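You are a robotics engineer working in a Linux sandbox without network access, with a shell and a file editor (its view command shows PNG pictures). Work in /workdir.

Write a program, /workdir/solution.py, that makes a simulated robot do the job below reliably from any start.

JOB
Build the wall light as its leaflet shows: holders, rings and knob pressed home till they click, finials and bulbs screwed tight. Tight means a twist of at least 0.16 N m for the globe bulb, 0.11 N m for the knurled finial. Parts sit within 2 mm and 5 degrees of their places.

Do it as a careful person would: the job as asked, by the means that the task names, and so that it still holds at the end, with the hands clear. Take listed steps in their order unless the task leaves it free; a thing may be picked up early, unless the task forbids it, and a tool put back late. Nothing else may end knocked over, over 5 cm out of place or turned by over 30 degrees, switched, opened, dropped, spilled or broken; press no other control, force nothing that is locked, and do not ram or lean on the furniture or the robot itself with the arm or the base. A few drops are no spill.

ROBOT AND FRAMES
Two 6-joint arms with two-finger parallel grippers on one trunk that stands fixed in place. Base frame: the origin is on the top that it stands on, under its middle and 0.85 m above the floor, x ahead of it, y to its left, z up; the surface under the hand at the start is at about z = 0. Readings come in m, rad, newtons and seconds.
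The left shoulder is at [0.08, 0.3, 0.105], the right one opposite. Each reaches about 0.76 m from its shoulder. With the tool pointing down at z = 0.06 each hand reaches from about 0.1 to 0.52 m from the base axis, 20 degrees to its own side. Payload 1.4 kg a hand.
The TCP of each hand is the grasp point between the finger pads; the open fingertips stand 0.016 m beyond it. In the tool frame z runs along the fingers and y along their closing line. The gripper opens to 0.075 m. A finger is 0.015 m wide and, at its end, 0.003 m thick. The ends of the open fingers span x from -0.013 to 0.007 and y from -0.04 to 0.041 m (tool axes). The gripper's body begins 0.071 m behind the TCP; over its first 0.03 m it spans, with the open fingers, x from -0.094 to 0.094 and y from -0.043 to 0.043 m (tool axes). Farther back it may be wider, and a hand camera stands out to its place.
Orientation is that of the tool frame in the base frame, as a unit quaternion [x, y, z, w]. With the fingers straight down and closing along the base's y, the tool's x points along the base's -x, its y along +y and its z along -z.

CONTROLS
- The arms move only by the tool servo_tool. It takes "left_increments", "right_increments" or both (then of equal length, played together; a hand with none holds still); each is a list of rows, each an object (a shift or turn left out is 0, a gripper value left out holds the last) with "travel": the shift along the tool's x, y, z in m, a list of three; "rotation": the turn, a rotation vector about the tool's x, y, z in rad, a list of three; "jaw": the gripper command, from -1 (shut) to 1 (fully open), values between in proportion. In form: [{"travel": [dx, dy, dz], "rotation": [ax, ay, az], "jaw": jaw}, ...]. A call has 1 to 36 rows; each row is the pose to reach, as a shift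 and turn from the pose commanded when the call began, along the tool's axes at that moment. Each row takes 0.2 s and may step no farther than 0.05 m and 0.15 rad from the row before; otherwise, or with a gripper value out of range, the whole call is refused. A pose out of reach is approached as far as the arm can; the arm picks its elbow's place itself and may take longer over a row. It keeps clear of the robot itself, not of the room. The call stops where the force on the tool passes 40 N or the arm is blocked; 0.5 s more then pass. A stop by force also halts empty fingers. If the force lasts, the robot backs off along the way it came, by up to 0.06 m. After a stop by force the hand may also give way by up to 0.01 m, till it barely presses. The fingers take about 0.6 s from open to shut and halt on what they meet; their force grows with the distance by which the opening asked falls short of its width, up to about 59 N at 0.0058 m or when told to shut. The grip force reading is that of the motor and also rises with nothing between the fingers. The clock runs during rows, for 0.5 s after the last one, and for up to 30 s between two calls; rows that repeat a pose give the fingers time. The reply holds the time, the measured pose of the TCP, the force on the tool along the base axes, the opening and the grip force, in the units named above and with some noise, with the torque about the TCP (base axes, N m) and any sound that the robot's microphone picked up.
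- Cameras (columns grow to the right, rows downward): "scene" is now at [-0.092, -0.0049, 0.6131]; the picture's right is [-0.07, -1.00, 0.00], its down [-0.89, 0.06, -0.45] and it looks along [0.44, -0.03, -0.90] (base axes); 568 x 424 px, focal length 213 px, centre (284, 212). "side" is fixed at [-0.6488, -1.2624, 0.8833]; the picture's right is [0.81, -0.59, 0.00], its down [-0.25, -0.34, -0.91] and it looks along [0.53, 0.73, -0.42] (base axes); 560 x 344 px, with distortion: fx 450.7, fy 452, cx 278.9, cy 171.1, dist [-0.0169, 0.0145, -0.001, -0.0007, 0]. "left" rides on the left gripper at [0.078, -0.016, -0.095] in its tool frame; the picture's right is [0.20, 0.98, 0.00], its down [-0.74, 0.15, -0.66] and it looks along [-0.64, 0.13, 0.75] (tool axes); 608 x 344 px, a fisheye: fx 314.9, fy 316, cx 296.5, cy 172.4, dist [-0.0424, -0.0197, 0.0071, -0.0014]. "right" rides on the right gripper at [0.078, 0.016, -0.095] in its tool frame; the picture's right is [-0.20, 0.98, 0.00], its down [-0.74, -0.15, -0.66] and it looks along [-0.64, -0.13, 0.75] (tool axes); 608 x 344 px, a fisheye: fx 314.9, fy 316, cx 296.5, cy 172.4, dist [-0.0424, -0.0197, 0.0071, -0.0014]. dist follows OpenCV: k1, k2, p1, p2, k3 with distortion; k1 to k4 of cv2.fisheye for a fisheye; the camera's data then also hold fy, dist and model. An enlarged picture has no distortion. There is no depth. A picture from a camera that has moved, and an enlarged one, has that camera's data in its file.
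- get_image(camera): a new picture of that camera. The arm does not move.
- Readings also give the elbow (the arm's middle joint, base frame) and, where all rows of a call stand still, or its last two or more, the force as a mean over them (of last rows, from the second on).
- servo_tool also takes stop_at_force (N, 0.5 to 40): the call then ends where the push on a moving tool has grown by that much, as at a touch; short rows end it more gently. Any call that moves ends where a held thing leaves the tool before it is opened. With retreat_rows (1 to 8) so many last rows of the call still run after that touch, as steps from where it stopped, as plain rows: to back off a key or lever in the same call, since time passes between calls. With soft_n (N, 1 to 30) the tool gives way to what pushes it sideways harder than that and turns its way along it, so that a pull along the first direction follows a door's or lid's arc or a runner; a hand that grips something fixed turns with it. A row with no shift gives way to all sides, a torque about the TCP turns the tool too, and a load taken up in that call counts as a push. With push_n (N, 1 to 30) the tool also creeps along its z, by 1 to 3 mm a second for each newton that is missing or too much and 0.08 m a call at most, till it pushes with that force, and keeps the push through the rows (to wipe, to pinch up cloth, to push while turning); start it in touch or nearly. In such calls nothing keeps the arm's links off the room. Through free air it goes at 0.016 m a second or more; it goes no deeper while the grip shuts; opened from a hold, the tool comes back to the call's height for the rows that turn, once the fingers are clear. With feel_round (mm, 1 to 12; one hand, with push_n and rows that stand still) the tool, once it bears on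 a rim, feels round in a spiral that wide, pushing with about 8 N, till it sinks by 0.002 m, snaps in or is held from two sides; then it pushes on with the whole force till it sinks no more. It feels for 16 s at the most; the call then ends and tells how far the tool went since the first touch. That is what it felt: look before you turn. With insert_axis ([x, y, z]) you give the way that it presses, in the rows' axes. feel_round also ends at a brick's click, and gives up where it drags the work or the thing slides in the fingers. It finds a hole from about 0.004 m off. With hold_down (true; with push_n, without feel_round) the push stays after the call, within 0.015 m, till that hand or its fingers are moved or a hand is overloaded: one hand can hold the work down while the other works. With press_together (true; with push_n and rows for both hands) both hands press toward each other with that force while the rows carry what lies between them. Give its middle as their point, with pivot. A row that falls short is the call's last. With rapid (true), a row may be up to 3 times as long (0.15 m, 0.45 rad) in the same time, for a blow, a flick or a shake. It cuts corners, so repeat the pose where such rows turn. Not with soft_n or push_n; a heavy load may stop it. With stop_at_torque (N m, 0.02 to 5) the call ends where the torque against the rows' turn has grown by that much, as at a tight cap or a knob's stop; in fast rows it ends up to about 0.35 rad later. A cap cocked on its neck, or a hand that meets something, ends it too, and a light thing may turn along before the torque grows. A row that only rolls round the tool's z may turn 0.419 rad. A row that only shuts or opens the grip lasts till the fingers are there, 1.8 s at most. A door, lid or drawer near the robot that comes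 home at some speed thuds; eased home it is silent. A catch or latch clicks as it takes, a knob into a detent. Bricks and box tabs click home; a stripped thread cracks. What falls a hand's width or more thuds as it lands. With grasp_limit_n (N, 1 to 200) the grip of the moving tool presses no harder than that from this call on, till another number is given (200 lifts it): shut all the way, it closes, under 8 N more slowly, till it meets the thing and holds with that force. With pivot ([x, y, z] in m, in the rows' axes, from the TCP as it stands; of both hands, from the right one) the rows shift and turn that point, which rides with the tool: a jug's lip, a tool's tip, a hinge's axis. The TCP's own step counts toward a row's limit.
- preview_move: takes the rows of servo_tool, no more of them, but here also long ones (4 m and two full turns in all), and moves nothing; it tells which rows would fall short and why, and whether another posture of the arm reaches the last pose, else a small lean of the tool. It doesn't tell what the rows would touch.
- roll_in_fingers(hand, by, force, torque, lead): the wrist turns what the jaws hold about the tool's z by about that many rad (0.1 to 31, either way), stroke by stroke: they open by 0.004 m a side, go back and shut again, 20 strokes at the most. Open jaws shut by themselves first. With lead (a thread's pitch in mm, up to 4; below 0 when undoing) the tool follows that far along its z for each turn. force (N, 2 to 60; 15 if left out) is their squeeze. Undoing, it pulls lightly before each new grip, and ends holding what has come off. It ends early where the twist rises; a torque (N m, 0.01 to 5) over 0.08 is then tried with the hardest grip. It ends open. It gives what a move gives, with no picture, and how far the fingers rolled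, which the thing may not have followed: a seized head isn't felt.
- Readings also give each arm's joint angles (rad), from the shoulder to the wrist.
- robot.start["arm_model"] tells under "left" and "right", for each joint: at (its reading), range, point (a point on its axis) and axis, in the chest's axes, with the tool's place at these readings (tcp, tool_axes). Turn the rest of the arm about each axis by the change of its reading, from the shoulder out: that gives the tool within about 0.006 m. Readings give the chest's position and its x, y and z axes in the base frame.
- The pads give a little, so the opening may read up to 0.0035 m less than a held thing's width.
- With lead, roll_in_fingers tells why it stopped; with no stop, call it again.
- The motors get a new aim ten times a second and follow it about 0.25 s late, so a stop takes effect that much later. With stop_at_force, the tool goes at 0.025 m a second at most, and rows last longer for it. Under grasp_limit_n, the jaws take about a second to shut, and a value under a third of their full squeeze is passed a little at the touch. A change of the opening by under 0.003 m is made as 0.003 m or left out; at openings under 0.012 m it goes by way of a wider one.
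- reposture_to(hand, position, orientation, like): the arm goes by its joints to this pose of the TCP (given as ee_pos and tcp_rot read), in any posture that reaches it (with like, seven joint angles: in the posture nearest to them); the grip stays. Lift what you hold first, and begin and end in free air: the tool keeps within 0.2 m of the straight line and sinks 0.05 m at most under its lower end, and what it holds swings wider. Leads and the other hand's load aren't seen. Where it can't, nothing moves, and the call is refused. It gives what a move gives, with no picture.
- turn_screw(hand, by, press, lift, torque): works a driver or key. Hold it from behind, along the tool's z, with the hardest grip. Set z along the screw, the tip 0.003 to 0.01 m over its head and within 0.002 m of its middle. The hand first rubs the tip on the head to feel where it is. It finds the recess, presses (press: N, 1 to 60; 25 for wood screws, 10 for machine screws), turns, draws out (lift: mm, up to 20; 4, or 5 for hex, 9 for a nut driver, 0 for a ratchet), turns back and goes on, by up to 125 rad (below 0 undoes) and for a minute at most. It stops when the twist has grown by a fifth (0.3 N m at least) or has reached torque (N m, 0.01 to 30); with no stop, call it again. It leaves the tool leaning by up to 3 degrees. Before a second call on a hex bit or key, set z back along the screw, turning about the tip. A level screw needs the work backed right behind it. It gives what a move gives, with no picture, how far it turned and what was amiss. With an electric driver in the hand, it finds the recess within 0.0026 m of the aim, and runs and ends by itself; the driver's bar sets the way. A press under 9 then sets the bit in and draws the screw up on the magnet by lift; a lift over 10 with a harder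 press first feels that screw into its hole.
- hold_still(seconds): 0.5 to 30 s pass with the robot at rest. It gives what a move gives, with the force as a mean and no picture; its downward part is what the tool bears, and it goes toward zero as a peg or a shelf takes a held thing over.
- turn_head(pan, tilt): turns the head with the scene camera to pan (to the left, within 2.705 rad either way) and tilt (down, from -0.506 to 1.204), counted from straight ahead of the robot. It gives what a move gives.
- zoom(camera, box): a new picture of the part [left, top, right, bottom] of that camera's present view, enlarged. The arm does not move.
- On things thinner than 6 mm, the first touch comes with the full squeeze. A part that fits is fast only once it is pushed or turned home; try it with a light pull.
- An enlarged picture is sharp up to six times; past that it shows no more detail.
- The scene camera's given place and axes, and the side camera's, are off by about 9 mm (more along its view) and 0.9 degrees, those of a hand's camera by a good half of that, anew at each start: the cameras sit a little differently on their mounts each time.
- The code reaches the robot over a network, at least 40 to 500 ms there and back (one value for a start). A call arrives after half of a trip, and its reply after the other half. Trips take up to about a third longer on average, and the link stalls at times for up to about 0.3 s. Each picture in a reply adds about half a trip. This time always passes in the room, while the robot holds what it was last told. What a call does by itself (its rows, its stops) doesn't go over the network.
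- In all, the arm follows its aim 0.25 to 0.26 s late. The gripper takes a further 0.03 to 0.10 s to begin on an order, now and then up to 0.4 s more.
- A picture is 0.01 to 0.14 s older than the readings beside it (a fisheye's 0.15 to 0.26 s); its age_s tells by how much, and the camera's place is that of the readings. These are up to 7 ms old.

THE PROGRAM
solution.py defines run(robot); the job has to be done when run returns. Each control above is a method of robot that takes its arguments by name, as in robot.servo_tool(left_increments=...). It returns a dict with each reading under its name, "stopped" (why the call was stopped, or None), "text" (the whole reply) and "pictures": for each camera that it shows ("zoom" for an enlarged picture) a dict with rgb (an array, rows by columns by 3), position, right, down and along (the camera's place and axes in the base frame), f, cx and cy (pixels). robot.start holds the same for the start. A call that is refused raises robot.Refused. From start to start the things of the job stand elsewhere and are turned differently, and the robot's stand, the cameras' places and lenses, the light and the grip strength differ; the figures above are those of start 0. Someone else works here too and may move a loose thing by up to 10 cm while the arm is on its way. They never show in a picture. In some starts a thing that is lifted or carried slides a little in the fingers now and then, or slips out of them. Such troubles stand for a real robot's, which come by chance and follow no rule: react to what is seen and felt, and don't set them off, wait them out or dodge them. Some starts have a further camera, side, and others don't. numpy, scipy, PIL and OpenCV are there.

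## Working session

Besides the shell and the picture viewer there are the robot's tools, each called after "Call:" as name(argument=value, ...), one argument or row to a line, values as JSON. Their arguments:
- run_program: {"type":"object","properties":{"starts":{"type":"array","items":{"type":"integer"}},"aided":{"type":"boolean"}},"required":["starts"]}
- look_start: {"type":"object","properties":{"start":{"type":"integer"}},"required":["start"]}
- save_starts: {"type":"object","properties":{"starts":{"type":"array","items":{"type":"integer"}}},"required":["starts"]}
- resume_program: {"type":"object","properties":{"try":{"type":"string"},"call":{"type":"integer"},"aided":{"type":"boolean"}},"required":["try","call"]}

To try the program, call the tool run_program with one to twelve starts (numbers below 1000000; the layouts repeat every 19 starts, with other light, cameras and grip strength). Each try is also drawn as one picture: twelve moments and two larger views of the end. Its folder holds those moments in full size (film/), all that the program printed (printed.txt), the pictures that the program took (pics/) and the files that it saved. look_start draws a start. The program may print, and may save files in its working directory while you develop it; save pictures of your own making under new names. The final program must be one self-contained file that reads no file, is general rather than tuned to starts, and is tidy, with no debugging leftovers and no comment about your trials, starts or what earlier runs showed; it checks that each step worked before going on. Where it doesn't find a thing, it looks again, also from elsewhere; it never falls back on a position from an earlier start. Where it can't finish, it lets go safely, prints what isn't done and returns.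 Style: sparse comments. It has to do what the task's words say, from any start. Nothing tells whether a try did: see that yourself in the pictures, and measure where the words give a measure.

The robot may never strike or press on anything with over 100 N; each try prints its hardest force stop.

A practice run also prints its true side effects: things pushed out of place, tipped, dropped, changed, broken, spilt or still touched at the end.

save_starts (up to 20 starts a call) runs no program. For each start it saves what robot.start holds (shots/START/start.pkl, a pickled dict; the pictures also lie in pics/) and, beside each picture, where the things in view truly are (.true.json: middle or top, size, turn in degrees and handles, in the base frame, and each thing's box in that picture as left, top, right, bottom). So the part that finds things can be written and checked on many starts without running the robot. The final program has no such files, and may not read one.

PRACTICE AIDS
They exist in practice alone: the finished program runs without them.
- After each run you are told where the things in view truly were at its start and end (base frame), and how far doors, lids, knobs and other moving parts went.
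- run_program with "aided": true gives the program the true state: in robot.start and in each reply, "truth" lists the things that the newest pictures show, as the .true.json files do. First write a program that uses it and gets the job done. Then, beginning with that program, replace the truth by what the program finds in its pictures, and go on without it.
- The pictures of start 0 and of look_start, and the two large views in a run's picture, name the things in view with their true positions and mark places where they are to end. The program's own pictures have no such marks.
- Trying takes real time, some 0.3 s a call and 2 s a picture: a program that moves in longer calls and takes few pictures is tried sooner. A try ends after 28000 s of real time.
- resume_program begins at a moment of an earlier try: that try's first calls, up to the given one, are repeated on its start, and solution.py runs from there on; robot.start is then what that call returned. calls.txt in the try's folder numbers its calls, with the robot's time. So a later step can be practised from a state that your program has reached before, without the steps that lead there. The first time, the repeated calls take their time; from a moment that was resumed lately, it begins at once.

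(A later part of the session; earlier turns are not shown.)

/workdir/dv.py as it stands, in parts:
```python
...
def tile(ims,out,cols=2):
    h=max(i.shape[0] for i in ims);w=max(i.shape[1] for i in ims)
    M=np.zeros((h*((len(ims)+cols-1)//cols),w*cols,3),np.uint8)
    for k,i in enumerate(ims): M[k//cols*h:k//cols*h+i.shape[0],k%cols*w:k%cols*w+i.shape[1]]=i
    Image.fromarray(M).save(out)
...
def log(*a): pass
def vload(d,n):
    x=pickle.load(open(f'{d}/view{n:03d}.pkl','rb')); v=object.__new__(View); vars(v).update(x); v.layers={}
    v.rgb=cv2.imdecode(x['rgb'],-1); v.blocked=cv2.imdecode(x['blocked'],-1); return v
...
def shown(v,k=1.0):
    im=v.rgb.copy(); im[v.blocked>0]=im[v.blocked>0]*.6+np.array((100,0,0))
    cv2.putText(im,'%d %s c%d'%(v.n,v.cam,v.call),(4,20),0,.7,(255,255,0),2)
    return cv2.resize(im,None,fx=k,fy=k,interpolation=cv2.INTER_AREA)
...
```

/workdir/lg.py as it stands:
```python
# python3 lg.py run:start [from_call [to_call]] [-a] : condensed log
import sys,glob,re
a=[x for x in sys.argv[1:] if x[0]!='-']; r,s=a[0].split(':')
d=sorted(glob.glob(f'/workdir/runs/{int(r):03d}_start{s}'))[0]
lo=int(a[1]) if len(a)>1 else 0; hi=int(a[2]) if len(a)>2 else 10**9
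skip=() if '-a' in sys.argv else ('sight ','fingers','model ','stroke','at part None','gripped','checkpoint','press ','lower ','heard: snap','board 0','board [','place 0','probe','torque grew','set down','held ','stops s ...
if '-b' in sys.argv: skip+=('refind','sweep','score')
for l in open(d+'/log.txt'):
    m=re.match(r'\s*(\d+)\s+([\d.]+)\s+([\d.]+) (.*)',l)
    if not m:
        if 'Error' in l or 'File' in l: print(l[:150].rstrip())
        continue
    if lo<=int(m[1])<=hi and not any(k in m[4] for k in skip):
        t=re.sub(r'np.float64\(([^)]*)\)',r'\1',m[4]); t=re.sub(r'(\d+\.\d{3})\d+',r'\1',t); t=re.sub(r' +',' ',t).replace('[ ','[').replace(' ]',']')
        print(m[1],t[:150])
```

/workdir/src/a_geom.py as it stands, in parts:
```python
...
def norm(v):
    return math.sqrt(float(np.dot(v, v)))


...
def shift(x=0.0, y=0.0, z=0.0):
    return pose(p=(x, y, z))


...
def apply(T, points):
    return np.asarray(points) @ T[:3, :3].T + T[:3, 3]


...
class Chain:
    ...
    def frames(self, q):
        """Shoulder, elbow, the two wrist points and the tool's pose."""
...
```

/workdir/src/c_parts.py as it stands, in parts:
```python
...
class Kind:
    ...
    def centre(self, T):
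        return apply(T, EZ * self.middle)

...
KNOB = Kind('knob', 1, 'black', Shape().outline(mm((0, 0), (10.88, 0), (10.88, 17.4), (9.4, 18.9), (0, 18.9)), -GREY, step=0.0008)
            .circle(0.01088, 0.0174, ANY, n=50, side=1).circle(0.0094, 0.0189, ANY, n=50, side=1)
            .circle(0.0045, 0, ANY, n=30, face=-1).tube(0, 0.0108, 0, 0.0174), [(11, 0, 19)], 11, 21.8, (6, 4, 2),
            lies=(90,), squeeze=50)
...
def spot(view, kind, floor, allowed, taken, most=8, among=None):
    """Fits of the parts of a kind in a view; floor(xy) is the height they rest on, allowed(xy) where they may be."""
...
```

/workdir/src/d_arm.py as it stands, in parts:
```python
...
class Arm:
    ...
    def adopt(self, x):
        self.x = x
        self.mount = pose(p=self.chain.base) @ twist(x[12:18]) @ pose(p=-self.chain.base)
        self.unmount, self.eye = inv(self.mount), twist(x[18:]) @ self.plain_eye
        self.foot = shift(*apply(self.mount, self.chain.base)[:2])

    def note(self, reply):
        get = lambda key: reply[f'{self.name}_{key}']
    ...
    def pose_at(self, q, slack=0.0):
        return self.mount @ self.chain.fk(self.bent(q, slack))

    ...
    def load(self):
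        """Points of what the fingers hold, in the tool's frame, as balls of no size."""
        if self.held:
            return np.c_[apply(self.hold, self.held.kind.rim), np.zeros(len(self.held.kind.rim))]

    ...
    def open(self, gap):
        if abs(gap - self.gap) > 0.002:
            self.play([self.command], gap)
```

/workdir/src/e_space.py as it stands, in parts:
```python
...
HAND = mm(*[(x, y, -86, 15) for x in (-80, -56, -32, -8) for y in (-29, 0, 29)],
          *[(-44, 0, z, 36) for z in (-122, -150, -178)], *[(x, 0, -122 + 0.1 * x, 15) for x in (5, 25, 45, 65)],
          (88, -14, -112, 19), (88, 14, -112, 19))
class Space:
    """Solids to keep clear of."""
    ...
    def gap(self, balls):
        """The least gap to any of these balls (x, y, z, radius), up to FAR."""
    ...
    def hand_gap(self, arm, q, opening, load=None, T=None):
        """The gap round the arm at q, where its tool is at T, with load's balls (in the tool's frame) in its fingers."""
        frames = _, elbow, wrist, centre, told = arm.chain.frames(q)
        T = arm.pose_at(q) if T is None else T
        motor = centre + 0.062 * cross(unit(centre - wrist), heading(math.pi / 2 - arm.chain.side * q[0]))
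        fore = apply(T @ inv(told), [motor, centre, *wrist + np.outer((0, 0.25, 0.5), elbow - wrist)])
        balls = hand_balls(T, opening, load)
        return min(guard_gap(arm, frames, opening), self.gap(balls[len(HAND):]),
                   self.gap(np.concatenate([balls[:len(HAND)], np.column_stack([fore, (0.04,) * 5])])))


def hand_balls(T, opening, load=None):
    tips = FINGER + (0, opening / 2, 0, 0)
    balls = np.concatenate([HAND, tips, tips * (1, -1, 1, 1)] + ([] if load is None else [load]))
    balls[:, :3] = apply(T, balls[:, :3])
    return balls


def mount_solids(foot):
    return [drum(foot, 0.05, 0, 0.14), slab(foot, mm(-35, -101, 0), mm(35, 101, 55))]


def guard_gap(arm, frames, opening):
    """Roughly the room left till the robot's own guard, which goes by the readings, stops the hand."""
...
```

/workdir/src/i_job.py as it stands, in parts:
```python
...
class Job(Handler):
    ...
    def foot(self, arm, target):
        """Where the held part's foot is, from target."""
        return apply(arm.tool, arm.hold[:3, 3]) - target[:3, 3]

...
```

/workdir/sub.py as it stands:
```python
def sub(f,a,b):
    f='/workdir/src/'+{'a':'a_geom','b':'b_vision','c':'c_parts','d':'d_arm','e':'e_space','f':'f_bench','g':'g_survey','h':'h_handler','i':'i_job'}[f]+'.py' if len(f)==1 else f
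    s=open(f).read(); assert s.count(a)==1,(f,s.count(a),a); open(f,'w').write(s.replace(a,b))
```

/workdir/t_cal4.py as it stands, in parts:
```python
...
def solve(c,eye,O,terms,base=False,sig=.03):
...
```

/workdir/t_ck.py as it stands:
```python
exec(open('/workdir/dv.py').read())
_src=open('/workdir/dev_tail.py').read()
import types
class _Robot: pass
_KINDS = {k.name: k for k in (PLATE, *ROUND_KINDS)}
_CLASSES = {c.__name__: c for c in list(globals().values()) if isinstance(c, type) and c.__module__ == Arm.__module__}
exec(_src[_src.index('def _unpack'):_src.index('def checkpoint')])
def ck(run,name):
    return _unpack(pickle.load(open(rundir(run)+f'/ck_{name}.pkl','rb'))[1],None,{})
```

```bash
cd /workdir; ls runs/042_start75 | grep -v view; sed -n 230,238p runs/042_start75/calls.txt | cut -c1-400; cat > t_hit.py <<'E'
exec(open('/workdir/t_ck.py').read())
run='runs/042_start75'; job=ck(run,'holder1'); b=job.bench; arm=job.arms[0]
views={pickle.load(open(f,'rb'))['call']:int(f[-7:-4]) for f in glob.glob(run+'/view*.pkl')}
v=vload(run,views[229]); T=arm.pose_at(v.q); print(T, v.q, arm.foot[:2,3], arm.chain.base)
for dz in (-.031,-.035):
    S=shift(z=dz)@T; q=arm.solve(S); balls=hand_balls(S,.041)
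    for name,sol in zip(('drum','box'),mount_solids(arm.foot)):
        sp=Space([sol]); g=[sp.gap(x[None]) for x in balls]; i=np.argsort(g)[:3]
        print(dz,name,[(int(k),round(g[k]*1e3,1),((balls[k,:3]-arm.foot[:3,3])*1e3).round()) for k in i])
    print(guard_gap(arm,arm.chain.frames(q),.041),[(p*1e3-arm.foot[:3,3]*1e3).round() for p in arm.chain.frames(q)[:4]])
tile([shown(vload(run,views[c])) for c in (226,229,239,242)],'tmp/a.png',2)
E
python3 t_hit.py
```

```text
calls.txt
ck_bulb0.pkl
ck_bulb1.pkl
ck_bulb2.pkl
ck_finial0.pkl
ck_finial1.pkl
ck_holder0.pkl
ck_holder1.pkl
ck_holder2.pkl
ck_knob0.pkl
ck_plate0.pkl
ck_ring0.pkl
ck_ring1.pkl
ck_ring2.pkl
ck_rosette0.pkl
ck_rosette1.pkl
ck_rosette2.pkl
ck_shade0.pkl
ck_shade1.pkl
ck_shade2.pkl
ck_survey.pkl
film.png
log.txt
printed.txt
solution.py
230 491.9 s servo_tool
231 492.8 s servo_tool
232 493.8 s servo_tool
233 494.7 s servo_tool
234 495.7 s servo_tool
235 497.2 s servo_tool
236 498.2 s reposture_to
237 499.6 s servo_tool
238 508.8 s servo_tool
[[-0.4176 -0.7886  0.4513  0.0799]
 [-0.5214  0.6148  0.5917  0.5178]
 [-0.7441  0.0118 -0.668   0.057 ]
 [ 0.      0.      0.      1.    ]] [-1.8489 -0.6765  2.665   0.5238  0.9036 -0.7626] [0.0628 0.3024] [0.0599 0.2999 0.105 ]
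-0.031 drum [(0, 40.0, array([ 35., 188., 143.])), (1, 40.0, array([ 12., 206., 143.])), (2, 40.0, array([-11., 224., 143.]))]
-0.031 box [(19, 5.2, array([-59.,  95.,  35.])), (18, 14.8, array([-62., 113.,  55.])), (17, 18.2, array([-55., 122.,  71.]))]
0.011546641525626183 [array([ -8.,  17., 105.]), array([  34., -132.,  319.]), array([-31.,  97., 235.]), array([-43., 138., 175.])]
-0.035 drum [(0, 40.0, array([ 35., 188., 139.])), (1, 40.0, array([ 12., 206., 139.])), (2, 40.0, array([-11., 224., 139.]))]
-0.035 box [(19, 5.2, array([-59.,  95.,  31.])), (18, 14.8, array([-62., 113.,  51.])), (17, 16.5, array([-55., 122.,  67.]))]
0.01156767004430294 [array([ -8.,  17., 105.]), array([  34., -130.,  320.]), array([-31.,  97., 231.]), array([-44., 138., 171.])]
```

```bash
cd /workdir; ls runs | tr '\n' ' '; ls runs/00*/ | head -60
```

```text
002_start0 003_start0 004_start0 005_start0 006_start0 006_start19 006_start2 007_start0 008_start0 008_start12 008_start15 008_start17 008_start2 008_start5 008_start9 009_start9 010_start0 010_start1 010_start13 010_start9 011_start11 012_start11 013_start11 014_start0 014_start11 015_start11 016_start11 017_start0 018_start11 019_start11 020_start11 021_start11 022_start11 023_start11 024_start11 025_start11 026_start11 027_start11 028_start11 029_start11 030_start11 031_start19 031_start20 031_start21 031_start22 031_start23 031_start24 031_start25 031_start26 031_start27 031_start28 032_start29 032_start30 032_start31 032_start32 032_start33 032_start34 032_start35 032_start36 032_start37 033_start24 034_start48 034_start49 034_start50 034_start51 034_start52 034_start53 034_start54 034_start55 034_start56 034_start57 035_start50 036_start50 037_start58 037_start59 037_start60 037_start61 037_start62 037_start63 037_start64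 037_start65 037_start66 037_start67 037_start68 037_start69 038_start55 038_start56 038_start59 038_start61 038_start65 038_start66 039_start55 039_start56 039_start61 039_start65 040_start56 040_start59 040_start61 040_start65 041_start56 042_start70 042_start71 042_start72 042_start73 042_start74 042_start75 042_start76 042_start77 042_start78 042_start79 042_start80 042_start81 runs/002_start0/:
calls.txt
film.png
printed.txt
solution.py

runs/003_start0/:
calls.txt
film.png
pics
printed.txt
solution.py

runs/004_start0/:
calls.txt
film.png
printed.txt
solution.py

runs/005_start0/:
calls.txt
film.png
log.txt
printed.txt
solution.py

runs/006_start0/:
calls.txt
film.png
log.txt
printed.txt
rec000.pkl
rec001.pkl
rec002.pkl
rec003.pkl
rec004.pkl
rec005.pkl
rec006.pkl
rec007.pkl
rec008.pkl
rec009.pkl
rec010.pkl
rec011.pkl
rec012.pkl
rec013.pkl
rec014.pkl
rec015.pkl
rec016.pkl
rec017.pkl
rec018.pkl
rec019.pkl
rec020.pkl
rec021.pkl
rec022.pkl
rec023.pkl
rec024.pkl
rec025.pkl
rec026.pkl
rec027.pkl
rec028.pkl
```

```bash
cd /workdir; ls runs/041_start56; cat runs/041_start56/log.txt | cut -c1-200 | head -50; python3 - <<'E'
from PIL import Image
im=Image.open('/workdir/start0/pics/000_side.png'); print(im.size)
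im.crop((150,60,430,240)).resize((1400,900),Image.BICUBIC).save('/workdir/tmp/a.png')
E
```

```text
calls.txt
film.png
guard.pkl
log.txt
printed.txt
solution.py
   3    7.5   0.1 -90 0 no ik
   3    7.5   0.1 -90 40 no ik
   3    7.5   0.1 -90 70 42 31 None None 
   3    7.5   0.2 -90 85 42 31 None None 
   3    7.5   0.2 -90 100 42 31 None None 
   3    7.5   0.2 -90 110 42 31 None None 
   3    7.5   0.2 -90 120 42 31 None None 
   3    7.5   0.2 -90 130 42 31 None None 
   3    7.5   0.2 -90 145 42 31 None None 
   3    7.5   0.2 -75 0 no ik
   3    7.5   0.2 -75 40 no ik
   3    7.5   0.2 -75 70 42 31 None None 
   3    7.5   0.2 -75 85 42 31 None None 
   3    7.5   0.2 -75 100 42 31 None None 
   3    7.5   0.2 -75 110 42 31 None None 
   3    7.5   0.2 -75 120 42 31 None None 
   3    7.5   0.2 -75 130 42 31 None None 
   3    7.5   0.2 -75 145 42 31 None None 
   3    7.5   0.2 -65 0 no ik
   3    7.5   0.2 -65 40 no ik
   3    7.5   0.2 -65 70 42 31 27 62 
   3    7.5   0.3 -65 85 42 31 None None 
   3    7.5   0.3 -65 100 42 31 None None 
   3    7.5   0.3 -65 110 42 31 None None 
   3    7.5   0.3 -65 120 42 31 None None 
   3    7.5   0.3 -65 130 42 31 None None 
   3    7.5   0.3 -65 145 42 31 None None 
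   3    7.5   0.3 -55 40 42 31 8 138 
   3    7.5   0.3 -55 70 42 31 26 66 
   3    7.5   0.3 -55 85 42 31 26 66 
   3    7.5   0.3 -55 100 42 31 None None 
   3    7.5   0.3 -55 110 42 31 None None 
   3    7.5   0.3 -55 120 42 31 None None 
   3    7.5   0.3 -55 130 42 31 None None 
   3    7.5   0.3 -55 145 42 31 None None 
   3    7.5   0.4 -45 40 42 31 6 146 
   3    7.5   0.4 -45 70 42 31 25 70 
   3    7.5   0.4 -45 85 42 31 26 66 
   3    7.5   0.4 -45 100 42 31 26 66 
   3    7.5   0.4 -45 110 42 31 None None 
   3    7.5   0.4 -45 120 42 31 None None 
   3    7.5   0.4 -45 130 42 31 None None 
   3    7.5   0.4 -45 145 42 31 None None 
   3    7.5   0.4 -30 70 42 31 11 126 
   3    7.5   0.4 -30 85 42 31 25 70 
   3    7.5   0.4 -30 100 42 31 26 66 
   3    7.5   0.4 -30 110 42 31 26 66 
   3    7.5   0.4 -30 120 42 31 None None 
   3    7.5   0.4 -30 130 42 31 None None 
   3    7.5   0.4 -30 145 42 31 None None 
(560, 344)
```

View /workdir/tmp/a.png

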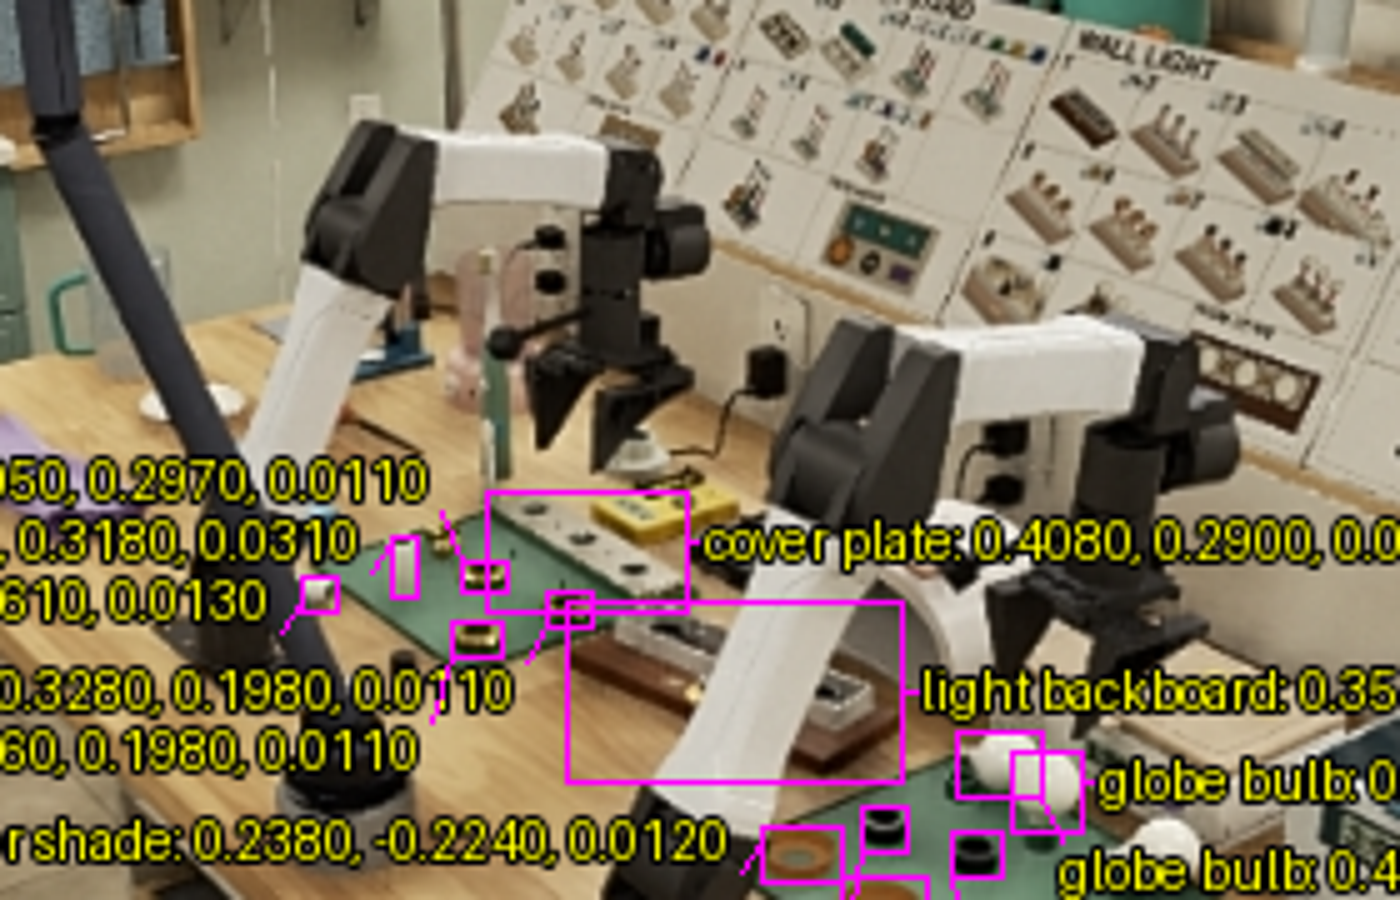

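```bash
cd /workdir
cat > tmp/e4.py <<'E'
exec(open('sub.py').read())
sub('d','''        self.foot = shift(*apply(self.mount, self.chain.base)[:2])
''','''        self.foot = shift(*apply(self.mount, self.chain.base)[:2])
        self.stand = Space(mount_solids(self.foot))
''')
sub('e','''        return min(guard_gap(arm, frames, opening), self.gap(balls[len(HAND):]),
                   self.gap(np.concatenate([balls[:len(HAND)], np.column_stack([fore, (0.04,) * 5])])))
''','''        hand, fingers = balls[:len(HAND)], balls[len(HAND):]
        return min(guard_gap(arm, frames, opening), arm.stand.gap(hand + (0, 0, 0, 0.01)), self.gap(fingers),
                   self.gap(np.concatenate([hand, np.column_stack([fore, (0.04,) * 5])])))
''')
E
python3 tmp/e4.py; cat pl.sh t_plan.py; python3 lg.py 42:78 1085 | cut -c1-170
```

```text
export OMP_NUM_THREADS=1 OPENBLAS_NUM_THREADS=1
timeout 560 python3 t_plan.py 0,1,2,3,4,5,6,7,8,9 $1 > tmp/p1.txt 2>&1 &
timeout 560 python3 t_plan.py 17,10,11,12,13,14,15,16,18 $1 > tmp/p2.txt 2>&1; wait; cat tmp/p1.txt tmp/p2.txt
exec(open('/workdir/t_ck.py').read())
def load(L):
    job=ck(f'31:{19+L}' if L<10 else f'32:{19+L}','survey')
    st=pickle.load(open(f'shots/{L}/start.pkl','rb'))
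    for a in job.arms:
        a.refused=[]; a.body=Space([rod(0*EZ,vec(*st['pictures']['scene']['position']),.03),drum(np.eye(4),.06,0,.04),*(s for k in (1,-1) for s in mount_solids(shift(*a.chain.base[:2]*(1,k))))])
    for t in job.bench.things: t.askew=False
    return job
def simulate(job,verbose=True,kinds=None):
    b=job.bench; out=[]
    for k in (PLATE,*ROUND_KINDS):
        r=sorted(b.loose(k),key=lambda t:-t.score)
        if k is KNOB: r[0].T=KNOB.resting(r[0].centre[:2],b.floor(r[0].centre[:2]))
        for t in r[k.count:]: b.things.remove(t)
        if len([t for t in r if t.likely])<k.count: out.append('MISSING '+k.name)
    for step in STEPS:
        for at in step.places:
            place=shift(*at,step.height); target=b.board@place; rise=step.entry-step.height+.014; s=''
            for n in range(6):
                things=b.loose(step.kind)
                if not things: break
                t0=time.time()
                try: p=job.choose(things,target,rise,step.lean) if kinds is None or step.kind.name in kinds else 0
                except Trouble as e: p=None; s+=str(e)
                if not p:
                    if p is None: out.append('NOPLAN %s %s %s'%(step.kind.name,s,[(t.centre*1e3).round().astype(int).tolist() for t in things]))
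                    things[0].place=place; break
                s+=' %s%d:%.1f%s%s'%(p.arm.name[0],round(math.atan2(p.clasp[0,2],-p.clasp[2,2])/RAD),p.cost,'' if job.least>0 else '(%d)'%(job.least*1e3),'[%ds]'%(time.time()-t0) if time.time()-t0>8 else '')
                if p.target is target: p.thing.place=place; break
                p.thing.T=p.target; p.thing.score=max(p.thing.score,.8)
            else: out.append('LOOP '+step.kind.name+s); things[0].place=place
            b.move_board(b.board)
            if s and p and (n>1 or '(' in s or '[' in s or p.cost>2 or 'r' in s and n): out.append(step.kind.name[:3]+s)
    return out
if __name__=='__main__' and sys.argv[0].endswith('t_plan.py'):
    for L in map(int,sys.argv[1].split(',')):
        t0=time.time(); o=simulate(load(L),kinds=sys.argv[2].split(',') if len(sys.argv)>2 else None); print('L%d %ds'%(L,time.time()-t0),' | '.join(o),flush=True)
1086 release 0.06 0.057
1088 DONE bulb (0.08, 0.013) True
1088 plan knob left direct cost 2.02 [118.18 327.83 9.04] lean -24 1.20 0.028 0.26 0.038 [250.08 81.15 31.5] 0.001
1089  * preview_move None ["left hand would fall short: row 18, 19, 20 (row 18: the arm would meet the robot's body; short by 0.03 m and 0.105 rad; no clea
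1089 plan knob left direct cost 2.56 [118.18 327.83 9.04] lean -36 1.38 0.038 0.40 0.038 [250.08 81.15 31.5] 0.001
1090  * preview_move None ["left hand would fall short: row 13, 14, 15 (row 13: the arm would meet the robot's body; short by 0.015 m and 0.052 rad; no cle
1090 plan knob left direct cost 2.71 [118.18 327.83 9.04] lean -36 1.53 0.028 0.40 0.038 [250.08 81.15 31.5] 0.001
1091  * preview_move None ["left hand would fall short: row 18, 19, 20 (row 18: the arm would meet the robot's body; short by 0.019 m and 0.07 rad; no clea
1091 plan knob left direct cost 2.48 [118.18 327.83 9.04] lean -30 1.49 0.038 0.32 0.038 [250.08 81.15 31.5] -0.002
1092  * preview_move None ["left hand would fall short: row 15, 16, 17, 18 (row 15: the arm would meet the robot's body; short by 0.004 m and 0.017 rad; no
1092 plan knob left direct cost 2.78 [118.18 327.83 9.04] lean -18 1.97 0.038 0.19 0.038 [250.08 81.15 31.5] -0.002
1093  * preview_move None ["left hand would fall short: row 13, 14, 15 (row 13: the arm would meet the robot's body; short by 0.033 m and 0.105 rad; no cle
1093 plan knob left direct cost 3.05 [118.18 327.83 9.04] lean -36 2.02 0.032 0.40 0.038 [250.08 81.15 31.5] -0.002
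1094  * preview_move None ["left hand would fall short: row 17, 18, 19 (row 17: the arm would meet the robot's body; short by 0.008 m and 0.035 rad; no cle
1094 plan knob left direct cost 3.10 [118.18 327.83 9.04] lean -36 1.93 0.038 0.40 0.038 [250.08 81.15 31.5] -0.002
1095  * preview_move None ["left hand would fall short: row 13, 14, 15 (row 13: the arm would meet the robot's body; short by 0.021 m and 0.105 rad; no cle
1095 plan knob left direct cost 3.17 [118.18 327.83 9.04] lean -36 2.00 0.038 0.40 0.038 [250.08 81.15 31.5] -0.002
1096  * preview_move None ["left hand would fall short: row 17 (row 17: the arm would meet the robot's body; short by 0.014 m and 0.0 rad; another posture 
1096 plan knob left direct cost 3.22 [118.18 327.83 9.04] lean -24 2.26 0.028 0.24 0.038 [250.08 81.15 31.5] -0.002
1097  * preview_move None ["left hand would fall short: row 12, 13, 14, 15 (row 12: the arm would meet the robot's body; short by 0.012 m and 0.052 rad; no
1097 plan knob left direct cost 3.58 [118.18 327.83 9.04] lean -18 2.93 0.038 0.33 0.032 [250.08 81.15 31.5] -0.005
1098  * preview_move None ["left hand would fall short: row 16, 17, 18 (row 16: the arm would meet the robot's body; short by 0.025 m and 0.07 rad; no clea
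1098 plan knob left direct cost 3.82 [118.18 327.83 9.04] lean -30 2.70 0.038 0.30 0.038 [250.08 81.15 31.5] -0.005
1099  * preview_move None ["left hand would fall short: row 14, 15, 16 (row 14: the arm would meet the robot's body; short by 0.025 m and 0.087 rad; no cle
1099 plan knob left direct cost 3.94 [118.18 327.83 9.04] lean -30 2.82 0.038 0.30 0.038 [250.08 81.15 31.5] -0.005
1100  * preview_move None ["left hand would fall short: row 14, 15, 16 (row 14: the arm would meet the robot's body; short by 0.006 m and 0.017 rad; no cle
1100 no plan knob [array([118.18, 327.83, 9.04])]
1100 no plan knob [array([118.18, 327.83, 9.04])]
1149 plan knob left direct cost 0.66 [163.91 432.02 8.5] lean 0 0.01 0.038 0.65 0.038 [250.08 81.15 31.5] 0.001
1152 refind knob [0.89] [-1.48 -0.27 2.15] [0. 0. 1.] True
1154  * servo_tool None ["left hand out of reach, approached as far as the arm can: row 3 (row 3: the arm would meet the robot's body; short by 0.004 m and
1155 at part out of reach [0.29 0.26 9.97] [-0.2 -0.4 -0.2]
1156 plan knob left direct cost 0.97 [162.43 431.75 10.65] lean 0 0.02 0.038 0.65 0.038 [250.08 81.15 31.5] 0.001
1159 refind knob [0.92] [0.36 -0.44 0.65] [0. 0. 1.] True
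1179 release 0.033 0.033
1181 place None None False
1184 DONE knob (0.0, -0.033) True
1185 left: []
1186 end
```

```bash
cd /workdir; for d in runs/031_* runs/032_* runs/034_* runs/037_* runs/042_*; do s=${d##*start}; echo "L$((s%19)) $s $(grep -m1 -E '^ +[0-9]+ +[0-9.]+ +[0-9.]+ +knob' $d/log.txt | cut -c20-130)"; done | sort -V; python3 lg.py 42:78 1100 1150 -a | head -30; python3 lg.py 42:78 1159 1186 -a
```

```text
L0 19    knob [ 453.1 -283.9   10.7] axis [ 0.01 -1.    0.03] score 0.59 sharp 1430 
L0 57    knob [172.6 199.2   8.9] axis [0. 0. 1.] score 1.00 sharp 1591 
L0 76    knob [161.4 189.4   8.9] axis [ 0. -0.  1.] score 0.99 sharp 1897 
L1 20    knob [117.9 317.3   9. ] axis [-0.  0.  1.] score 0.73 sharp 1522 
L1 58    knob [228.6 740.5   9.2] axis [0. 0. 1.] score 0.97 sharp 1587 
L1 77    knob [240.  728.2   7.1] axis [0. 0. 1.] score 0.97 sharp 1545 
L2 21    knob [ 126.2 -338.5   10.8] axis [ 1.   -0.07  0.02] score 0.68 sharp 1375 
L2 59    knob [155.6 434.6  10.2] axis [ 0. -0.  1.] score 0.73 sharp 1939 
L2 78    knob [118.2 327.8   9. ] axis [-0.  0.  1.] score 0.73 sharp 1465 
L3 22    knob [401.7  78.2  15.3] axis [ 0.96  0.27 -0.01] score 0.71 sharp 1510 
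L3 60    knob [144.7 654.    8. ] axis [-0.  0.  1.] score 0.97 sharp 1581 
L3 79    knob [129.7 637.    7.7] axis [0. 0. 1.] score 0.95 sharp 1993 
L4 23    knob [390.9 -84.6  16.8] axis [-0.99  0.11 -0.01] score 0.68 sharp 1449 
L4 61    knob [166.2 692.7   9. ] axis [-0.  0.  1.] score 1.00 sharp 1929 
L4 80    knob [180.9 689.1   7.2] axis [-0.  0.  1.] score 1.00 sharp 1924 
L5 24    knob [385.5 356.2  16.5] axis [0.04 1.   0.02] score 0.55 sharp 1666 
L5 62    knob [100.5 620.4  10.4] axis [0. 0. 1.] score 1.00 sharp 1796 
L5 81    knob [113.8 612.5   9.9] axis [0. 0. 1.] score 0.99 sharp 1788 
L6 25    knob [396.1 -88.   16. ] axis [ 0.89 -0.46  0.02] score 0.54 sharp 1498 
L6 63    knob [150.8 467.4   8. ] axis [-0. -0.  1.] score 0.96 sharp 1883 
L7 26    knob [441.5  30.4  15.9] axis [-0.03 -1.   -0.03] score 0.52 sharp 1500 
L7 64    knob [176.1 705.9   8. ] axis [0. 0. 1.] score 0.97 sharp 1781 
L8 27    knob [41.9 33.8 10.8] axis [ 1.   -0.01 -0.  ] score 0.60 sharp 1672 
L8 65    knob [177.9 557.4   8.1] axis [-0.  0.  1.] score 0.97 sharp 1522 
L9 28    knob [415.7 170.8  11.7] axis [-0.19  0.98  0.04] score 0.63 sharp 1665 
L9 66    knob [178.5 407.2   8.6] axis [-0.  0.  1.] score 1.00 sharp 1622 
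L10 29    knob [390.6  78.5  15. ] axis [ 0.99 -0.12  0.06] score 0.63 sharp 1676 
L10 48    knob [251.2 515.2  14. ] axis [-0. -0.  1.] score 0.98 sharp 1855 
L10 67    knob [233.9 519.4  14.2] axis [ 0. -0.  1.] score 0.98 sharp 1700 
L11 30    knob [116.  326.2   9.3] axis [-0.  0.  1.] score 0.75 sharp 1620 
L11 49    knob [175.1 384.5   8.8] axis [0. 0. 1.] score 0.99 sharp 1570 
L11 68    knob [169.5 378.    8.6] axis [-0.  0.  1.] score 0.99 sharp 1572 
L12 31    knob [113.5 323.2   9. ] axis [-0.  0.  1.] score 0.73 sharp 1718 
L12 50    knob [131.5 497.2   7.5] axis [0. 0. 1.] score 0.89 sharp 1905 
L12 69    knob [152.1 492.9   8.9] axis [-0. -0.  1.] score 0.95 sharp 1922 
L13 32    knob [119.2 319.3   9.6] axis [-0.  0.  1.] score 0.66 sharp 1565 
L13 51    knob [137.1 631.4   7.6] axis [-0.  0.  1.] score 0.99 sharp 1789 
L13 70    knob [142.7 632.9   7.5] axis [0. 0. 1.] score 0.97 sharp 1682 
L14 33    knob [389.6   9.5  14.8] axis [0.99 0.08 0.07] score 0.58 sharp 1499 
L14 52    knob [ 79.5 627.2   9.5] axis [-0.  0.  1.] score 0.99 sharp 1750 
L14 71    knob [ 64.3 629.4  10.3] axis [-0.  0.  1.] score 0.99 sharp 1742 
L15 34    knob [ 114.7 -352.2   11.2] axis [ 1.   -0.04  0.02] score 0.77 sharp 1387 
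L15 53    knob [175.7 327.2   8.9] axis [0. 0. 1.] score 0.84 sharp 1516 
L15 72    knob [169.1 326.    8.7] axis [0. 0. 1.] score 0.84 sharp 1490 
L16 35    knob [430.9 582.7  16.2] axis [-0.98 -0.19  0.  ] score 0.80 sharp 1774 
L16 54    knob [250.6 657.3  15.6] axis [-0.  0.  1.] score 0.93 sharp 1870 
L16 73    knob [232.5 683.3  14. ] axis [ 0. -0.  1.] score 0.97 sharp 1783 
L17 36    knob [ 394.  -225.9   15. ] axis [ 0.13  0.99 -0.03] score 0.45 sharp 1458 
L17 55    knob [139.8 476.8   7.6] axis [0. 0. 1.] score 0.91 sharp 1860 
L17 74    knob [149.1 473.1   9.4] axis [0. 0. 1.] score 0.92 sharp 1846 
L18 37    knob [435.3  24.8  15.3] axis [-1.    0.07 -0.01] score 0.58 sharp 1496 
L18 56    knob [233.6 638.5  13.5] axis [ 0. -0.  1.] score 1.00 sharp 1902 
L18 75    knob [226.1 635.6  14.8] axis [0. 0. 1.] score 0.97 sharp 1908 
1100  * preview_move None ["left hand would fall short: row 14, 15, 16 (row 14: the arm would meet the robot's body; short by 0.006 m and 0.017 rad; no cle
1100 no plan knob [array([118.18, 327.83, 9.04])]
1100 no plan knob [array([118.18, 327.83, 9.04])]
1149 plan knob left direct cost 0.66 [163.91 432.02 8.5] lean 0 0.01 0.038 0.65 0.038 [250.08 81.15 31.5] 0.001
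1159 refind knob [0.92] [0.36 -0.44 0.65] [0. 0. 1.] True
1163 at part None [0.27 -0.05 0.5] [-0.2 0.6 1.6]
1164 gripped 0.020 26.9 [-0.12 -0.5 -0.19]
1167 held knob 0.09 [-10.61 -0.32 -6.21 -0.04 24.25 0.]
1169 held knob 0.97 [-1.04 0. -0.35 -1.78 3.17 0.01] 0.96 [-1.17 0. -0.24 -0.9 18.19 0.01]
1171 held knob 0.06 [-11.07 -0.22 -7.03 -0.01 7.29 0.]
1172 board 0.59 352 [-0.69 0.51 0.77 -0.1 -0.42 0.76]
1174 probe [0.43 -0.01 16.17] [-0.94 -0.07 1.61] 12.0 [0.7 -0.9 4.6]
1176 press 6 [-0.37 -0.28 1.03] [0.8 -0.2 7.] 0.020
1177  * servo_tool None ['heard: snap']
1177 press 12 [-0.01 -0.24 -0.04] [-0.8 1.3 14.4] 0.020
1179 release 0.033 0.033
1181 board 0.56 339 [-0.21 -0.55 0.35 -3.64 0.65 0.08]
1181 place None None False
1183 board 0.6 413 [0.24 0.43 0.73 1.27 0.55 -3.79]
1183 place 0.82 115 (array([0.21, -0.69, -1.58, 0.66, -3.19, -0.]), array([0.15, -0.7]))
1184 DONE knob (0.0, -0.033) True
1184 == checkpoint knob0 call 1184
1185 left: []
1186 end
```

```bash
cd /workdir; cat > t_k8.py <<'E'
exec(open('/workdir/t_ck.py').read())
for run in sorted(glob.glob('runs/042_*')+glob.glob('runs/037_*')):
    job=ck(run,'survey'); b=job.bench; true=[t for t in b.things if t.kind is KNOB][0]
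    near=min((norm(t.centre[:2]-a.foot[:2,3]),t.kind.name) for t in b.things for a in job.arms)
    n0=pickle.load(open(run+'/ck_survey.pkl','rb'))[0]
    lines=open(run+'/log.txt').read().splitlines()
    start=[int(l.split()[0]) for l in lines if ' track ' in l][0]
    good=[]; false=[]; taken=[(t.kind,t.T) for t in b.things if t.kind is not KNOB]
    for f in sorted(glob.glob(run+'/view*.pkl')):
        c=pickle.load(open(f,'rb'))['call']
        if start<c<=n0:
            v=vload(run,int(f[-7:-4]))
            for fit in spot(v,KNOB,b.floor,b.open_ground,taken):
                p=KNOB.centre(fit.T)
                if norm(p-true.centre)<.012: good.append('%.2f/%.0f'%(fit.score,fit.T[2,2]))
                elif fit.score>.5: false.append('%.2f/%.0f(%d,%d)'%(fit.score,fit.T[2,2],*p[:2]*1e3))
    print(run[-2:],'near %.3f %s'%near,'was %.2f'%true.score,*good,'| false',*false)
E
python3 t_k8.py
```

```text
58 near 0.183 holder was 0.97 0.97/1 | false 0.54/1(399,71) 0.61/1(400,-12) 0.62/1(402,-13) 0.58/-0(120,319) 0.55/0(133,350) 0.53/-0(119,321) 0.58/0(133,350)
59 near 0.135 holder was 0.73 0.78/1 | false 0.54/1(115,322) 0.64/0(140,-347)
60 near 0.159 holder was 0.97 0.96/1 0.96/1 0.82/1 0.91/1 0.92/1 | false 0.50/-0(399,82) 0.57/0(399,82)
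61 near 0.186 holder was 1.00 0.61/1 1.00/1 | false 0.53/0(392,-75)
62 near 0.114 holder was 1.00 0.96/1 0.90/1 0.95/1 0.86/1 | false 0.57/-0(325,-68) 0.51/0(374,-184) 0.53/1(379,-20) 0.55/-0(436,-147)
63 near 0.177 knob was 0.96 0.85/1 0.88/1 0.86/1 1.00/1 | false 0.52/-0(377,462) 0.54/-0(389,7)
64 near 0.173 holder was 0.97 0.91/1 0.45/-0 0.42/0 | false 0.72/0(334,591) 0.75/0(335,592) 0.52/1(409,69)
65 near 0.159 holder was 0.97 0.82/1 0.85/1 0.37/0 0.70/0 0.94/1 | false
66 near 0.156 knob was 1.00 0.40/-0 0.59/-0 0.44/0 0.94/1 | false 0.59/0(390,353) 0.51/0(63,417)
67 near 0.179 holder was 0.98 0.98/1 0.96/1 0.87/1 | false
68 near 0.145 knob was 0.99 0.76/1 0.88/1 0.42/-0 0.88/1 0.88/1 0.38/-0 0.91/1 0.92/1 0.90/1 0.42/0 0.98/1 | false 0.56/0(381,356) 0.52/-0(175,389) 0.53/0(125,353) 0.55/-0(125,353) 0.55/-0(111,322) 0.51/0(383,356)
69 near 0.217 knob was 0.95 0.87/1 | false 0.53/0(140,349)
70 near 0.161 holder was 0.97 0.93/1 0.83/1 | false 0.61/0(312,558) 0.60/1(116,323) 0.52/0(131,356)
71 near 0.126 holder was 0.99 0.91/1 0.99/1 0.94/1 0.97/1 0.86/1 | false 0.58/0(384,367) 0.67/0(424,367)
72 near 0.112 knob was 0.84 0.88/1 0.87/1 0.88/1 0.87/1 0.99/1 0.99/1 0.89/1 0.55/0 | false 0.51/-0(364,257)
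73 near 0.184 holder was 0.97 0.88/1 0.50/0 0.97/1 | false 0.50/1(398,-86) 0.58/-0(117,324) 0.58/-0(132,355) 0.61/-0(118,324) 0.58/-0(132,355)
74 near 0.067 holder was 0.92 0.89/1 0.90/1 0.96/1 | false 0.50/1(408,-123) 0.53/1(407,-125) 0.51/0(45,-37) 0.59/0(52,-15) 0.53/0(47,-301) 0.53/0(47,-263)
75 near 0.233 holder was 0.97 0.97/1 0.98/1 0.98/1 0.57/-0 0.99/1 0.87/1 0.96/1 | false 0.55/0(389,465)
76 near 0.097 holder was 0.99 0.97/1 0.96/1 0.97/1 0.98/1 | false
77 near 0.181 holder was 0.97 0.90/1 0.87/1 | false 0.52/-0(362,526) 0.52/1(397,55) 0.65/1(396,-28) 0.63/-0(123,307) 0.53/-0(137,336) 0.60/-0(124,308) 0.58/0(137,336)
78 near 0.073 knob was 0.73 0.62/1 0.61/1 | false 0.56/1(385,-290) 0.51/-0(205,400) 0.74/1(162,436)
79 near 0.158 holder was 0.95 0.79/1 0.94/1 0.93/1 0.91/1 | false 0.60/0(384,64) 0.61/0(385,64) 0.70/0(55,408) 0.52/-0(186,88)
80 near 0.186 holder was 1.00 0.99/1 0.40/0 0.91/1 | false 0.56/1(404,-79) 0.54/-0(44,33)
81 near 0.113 holder was 0.99 0.93/1 0.95/1 | false 0.51/0(386,354) 0.62/0(424,354)
```

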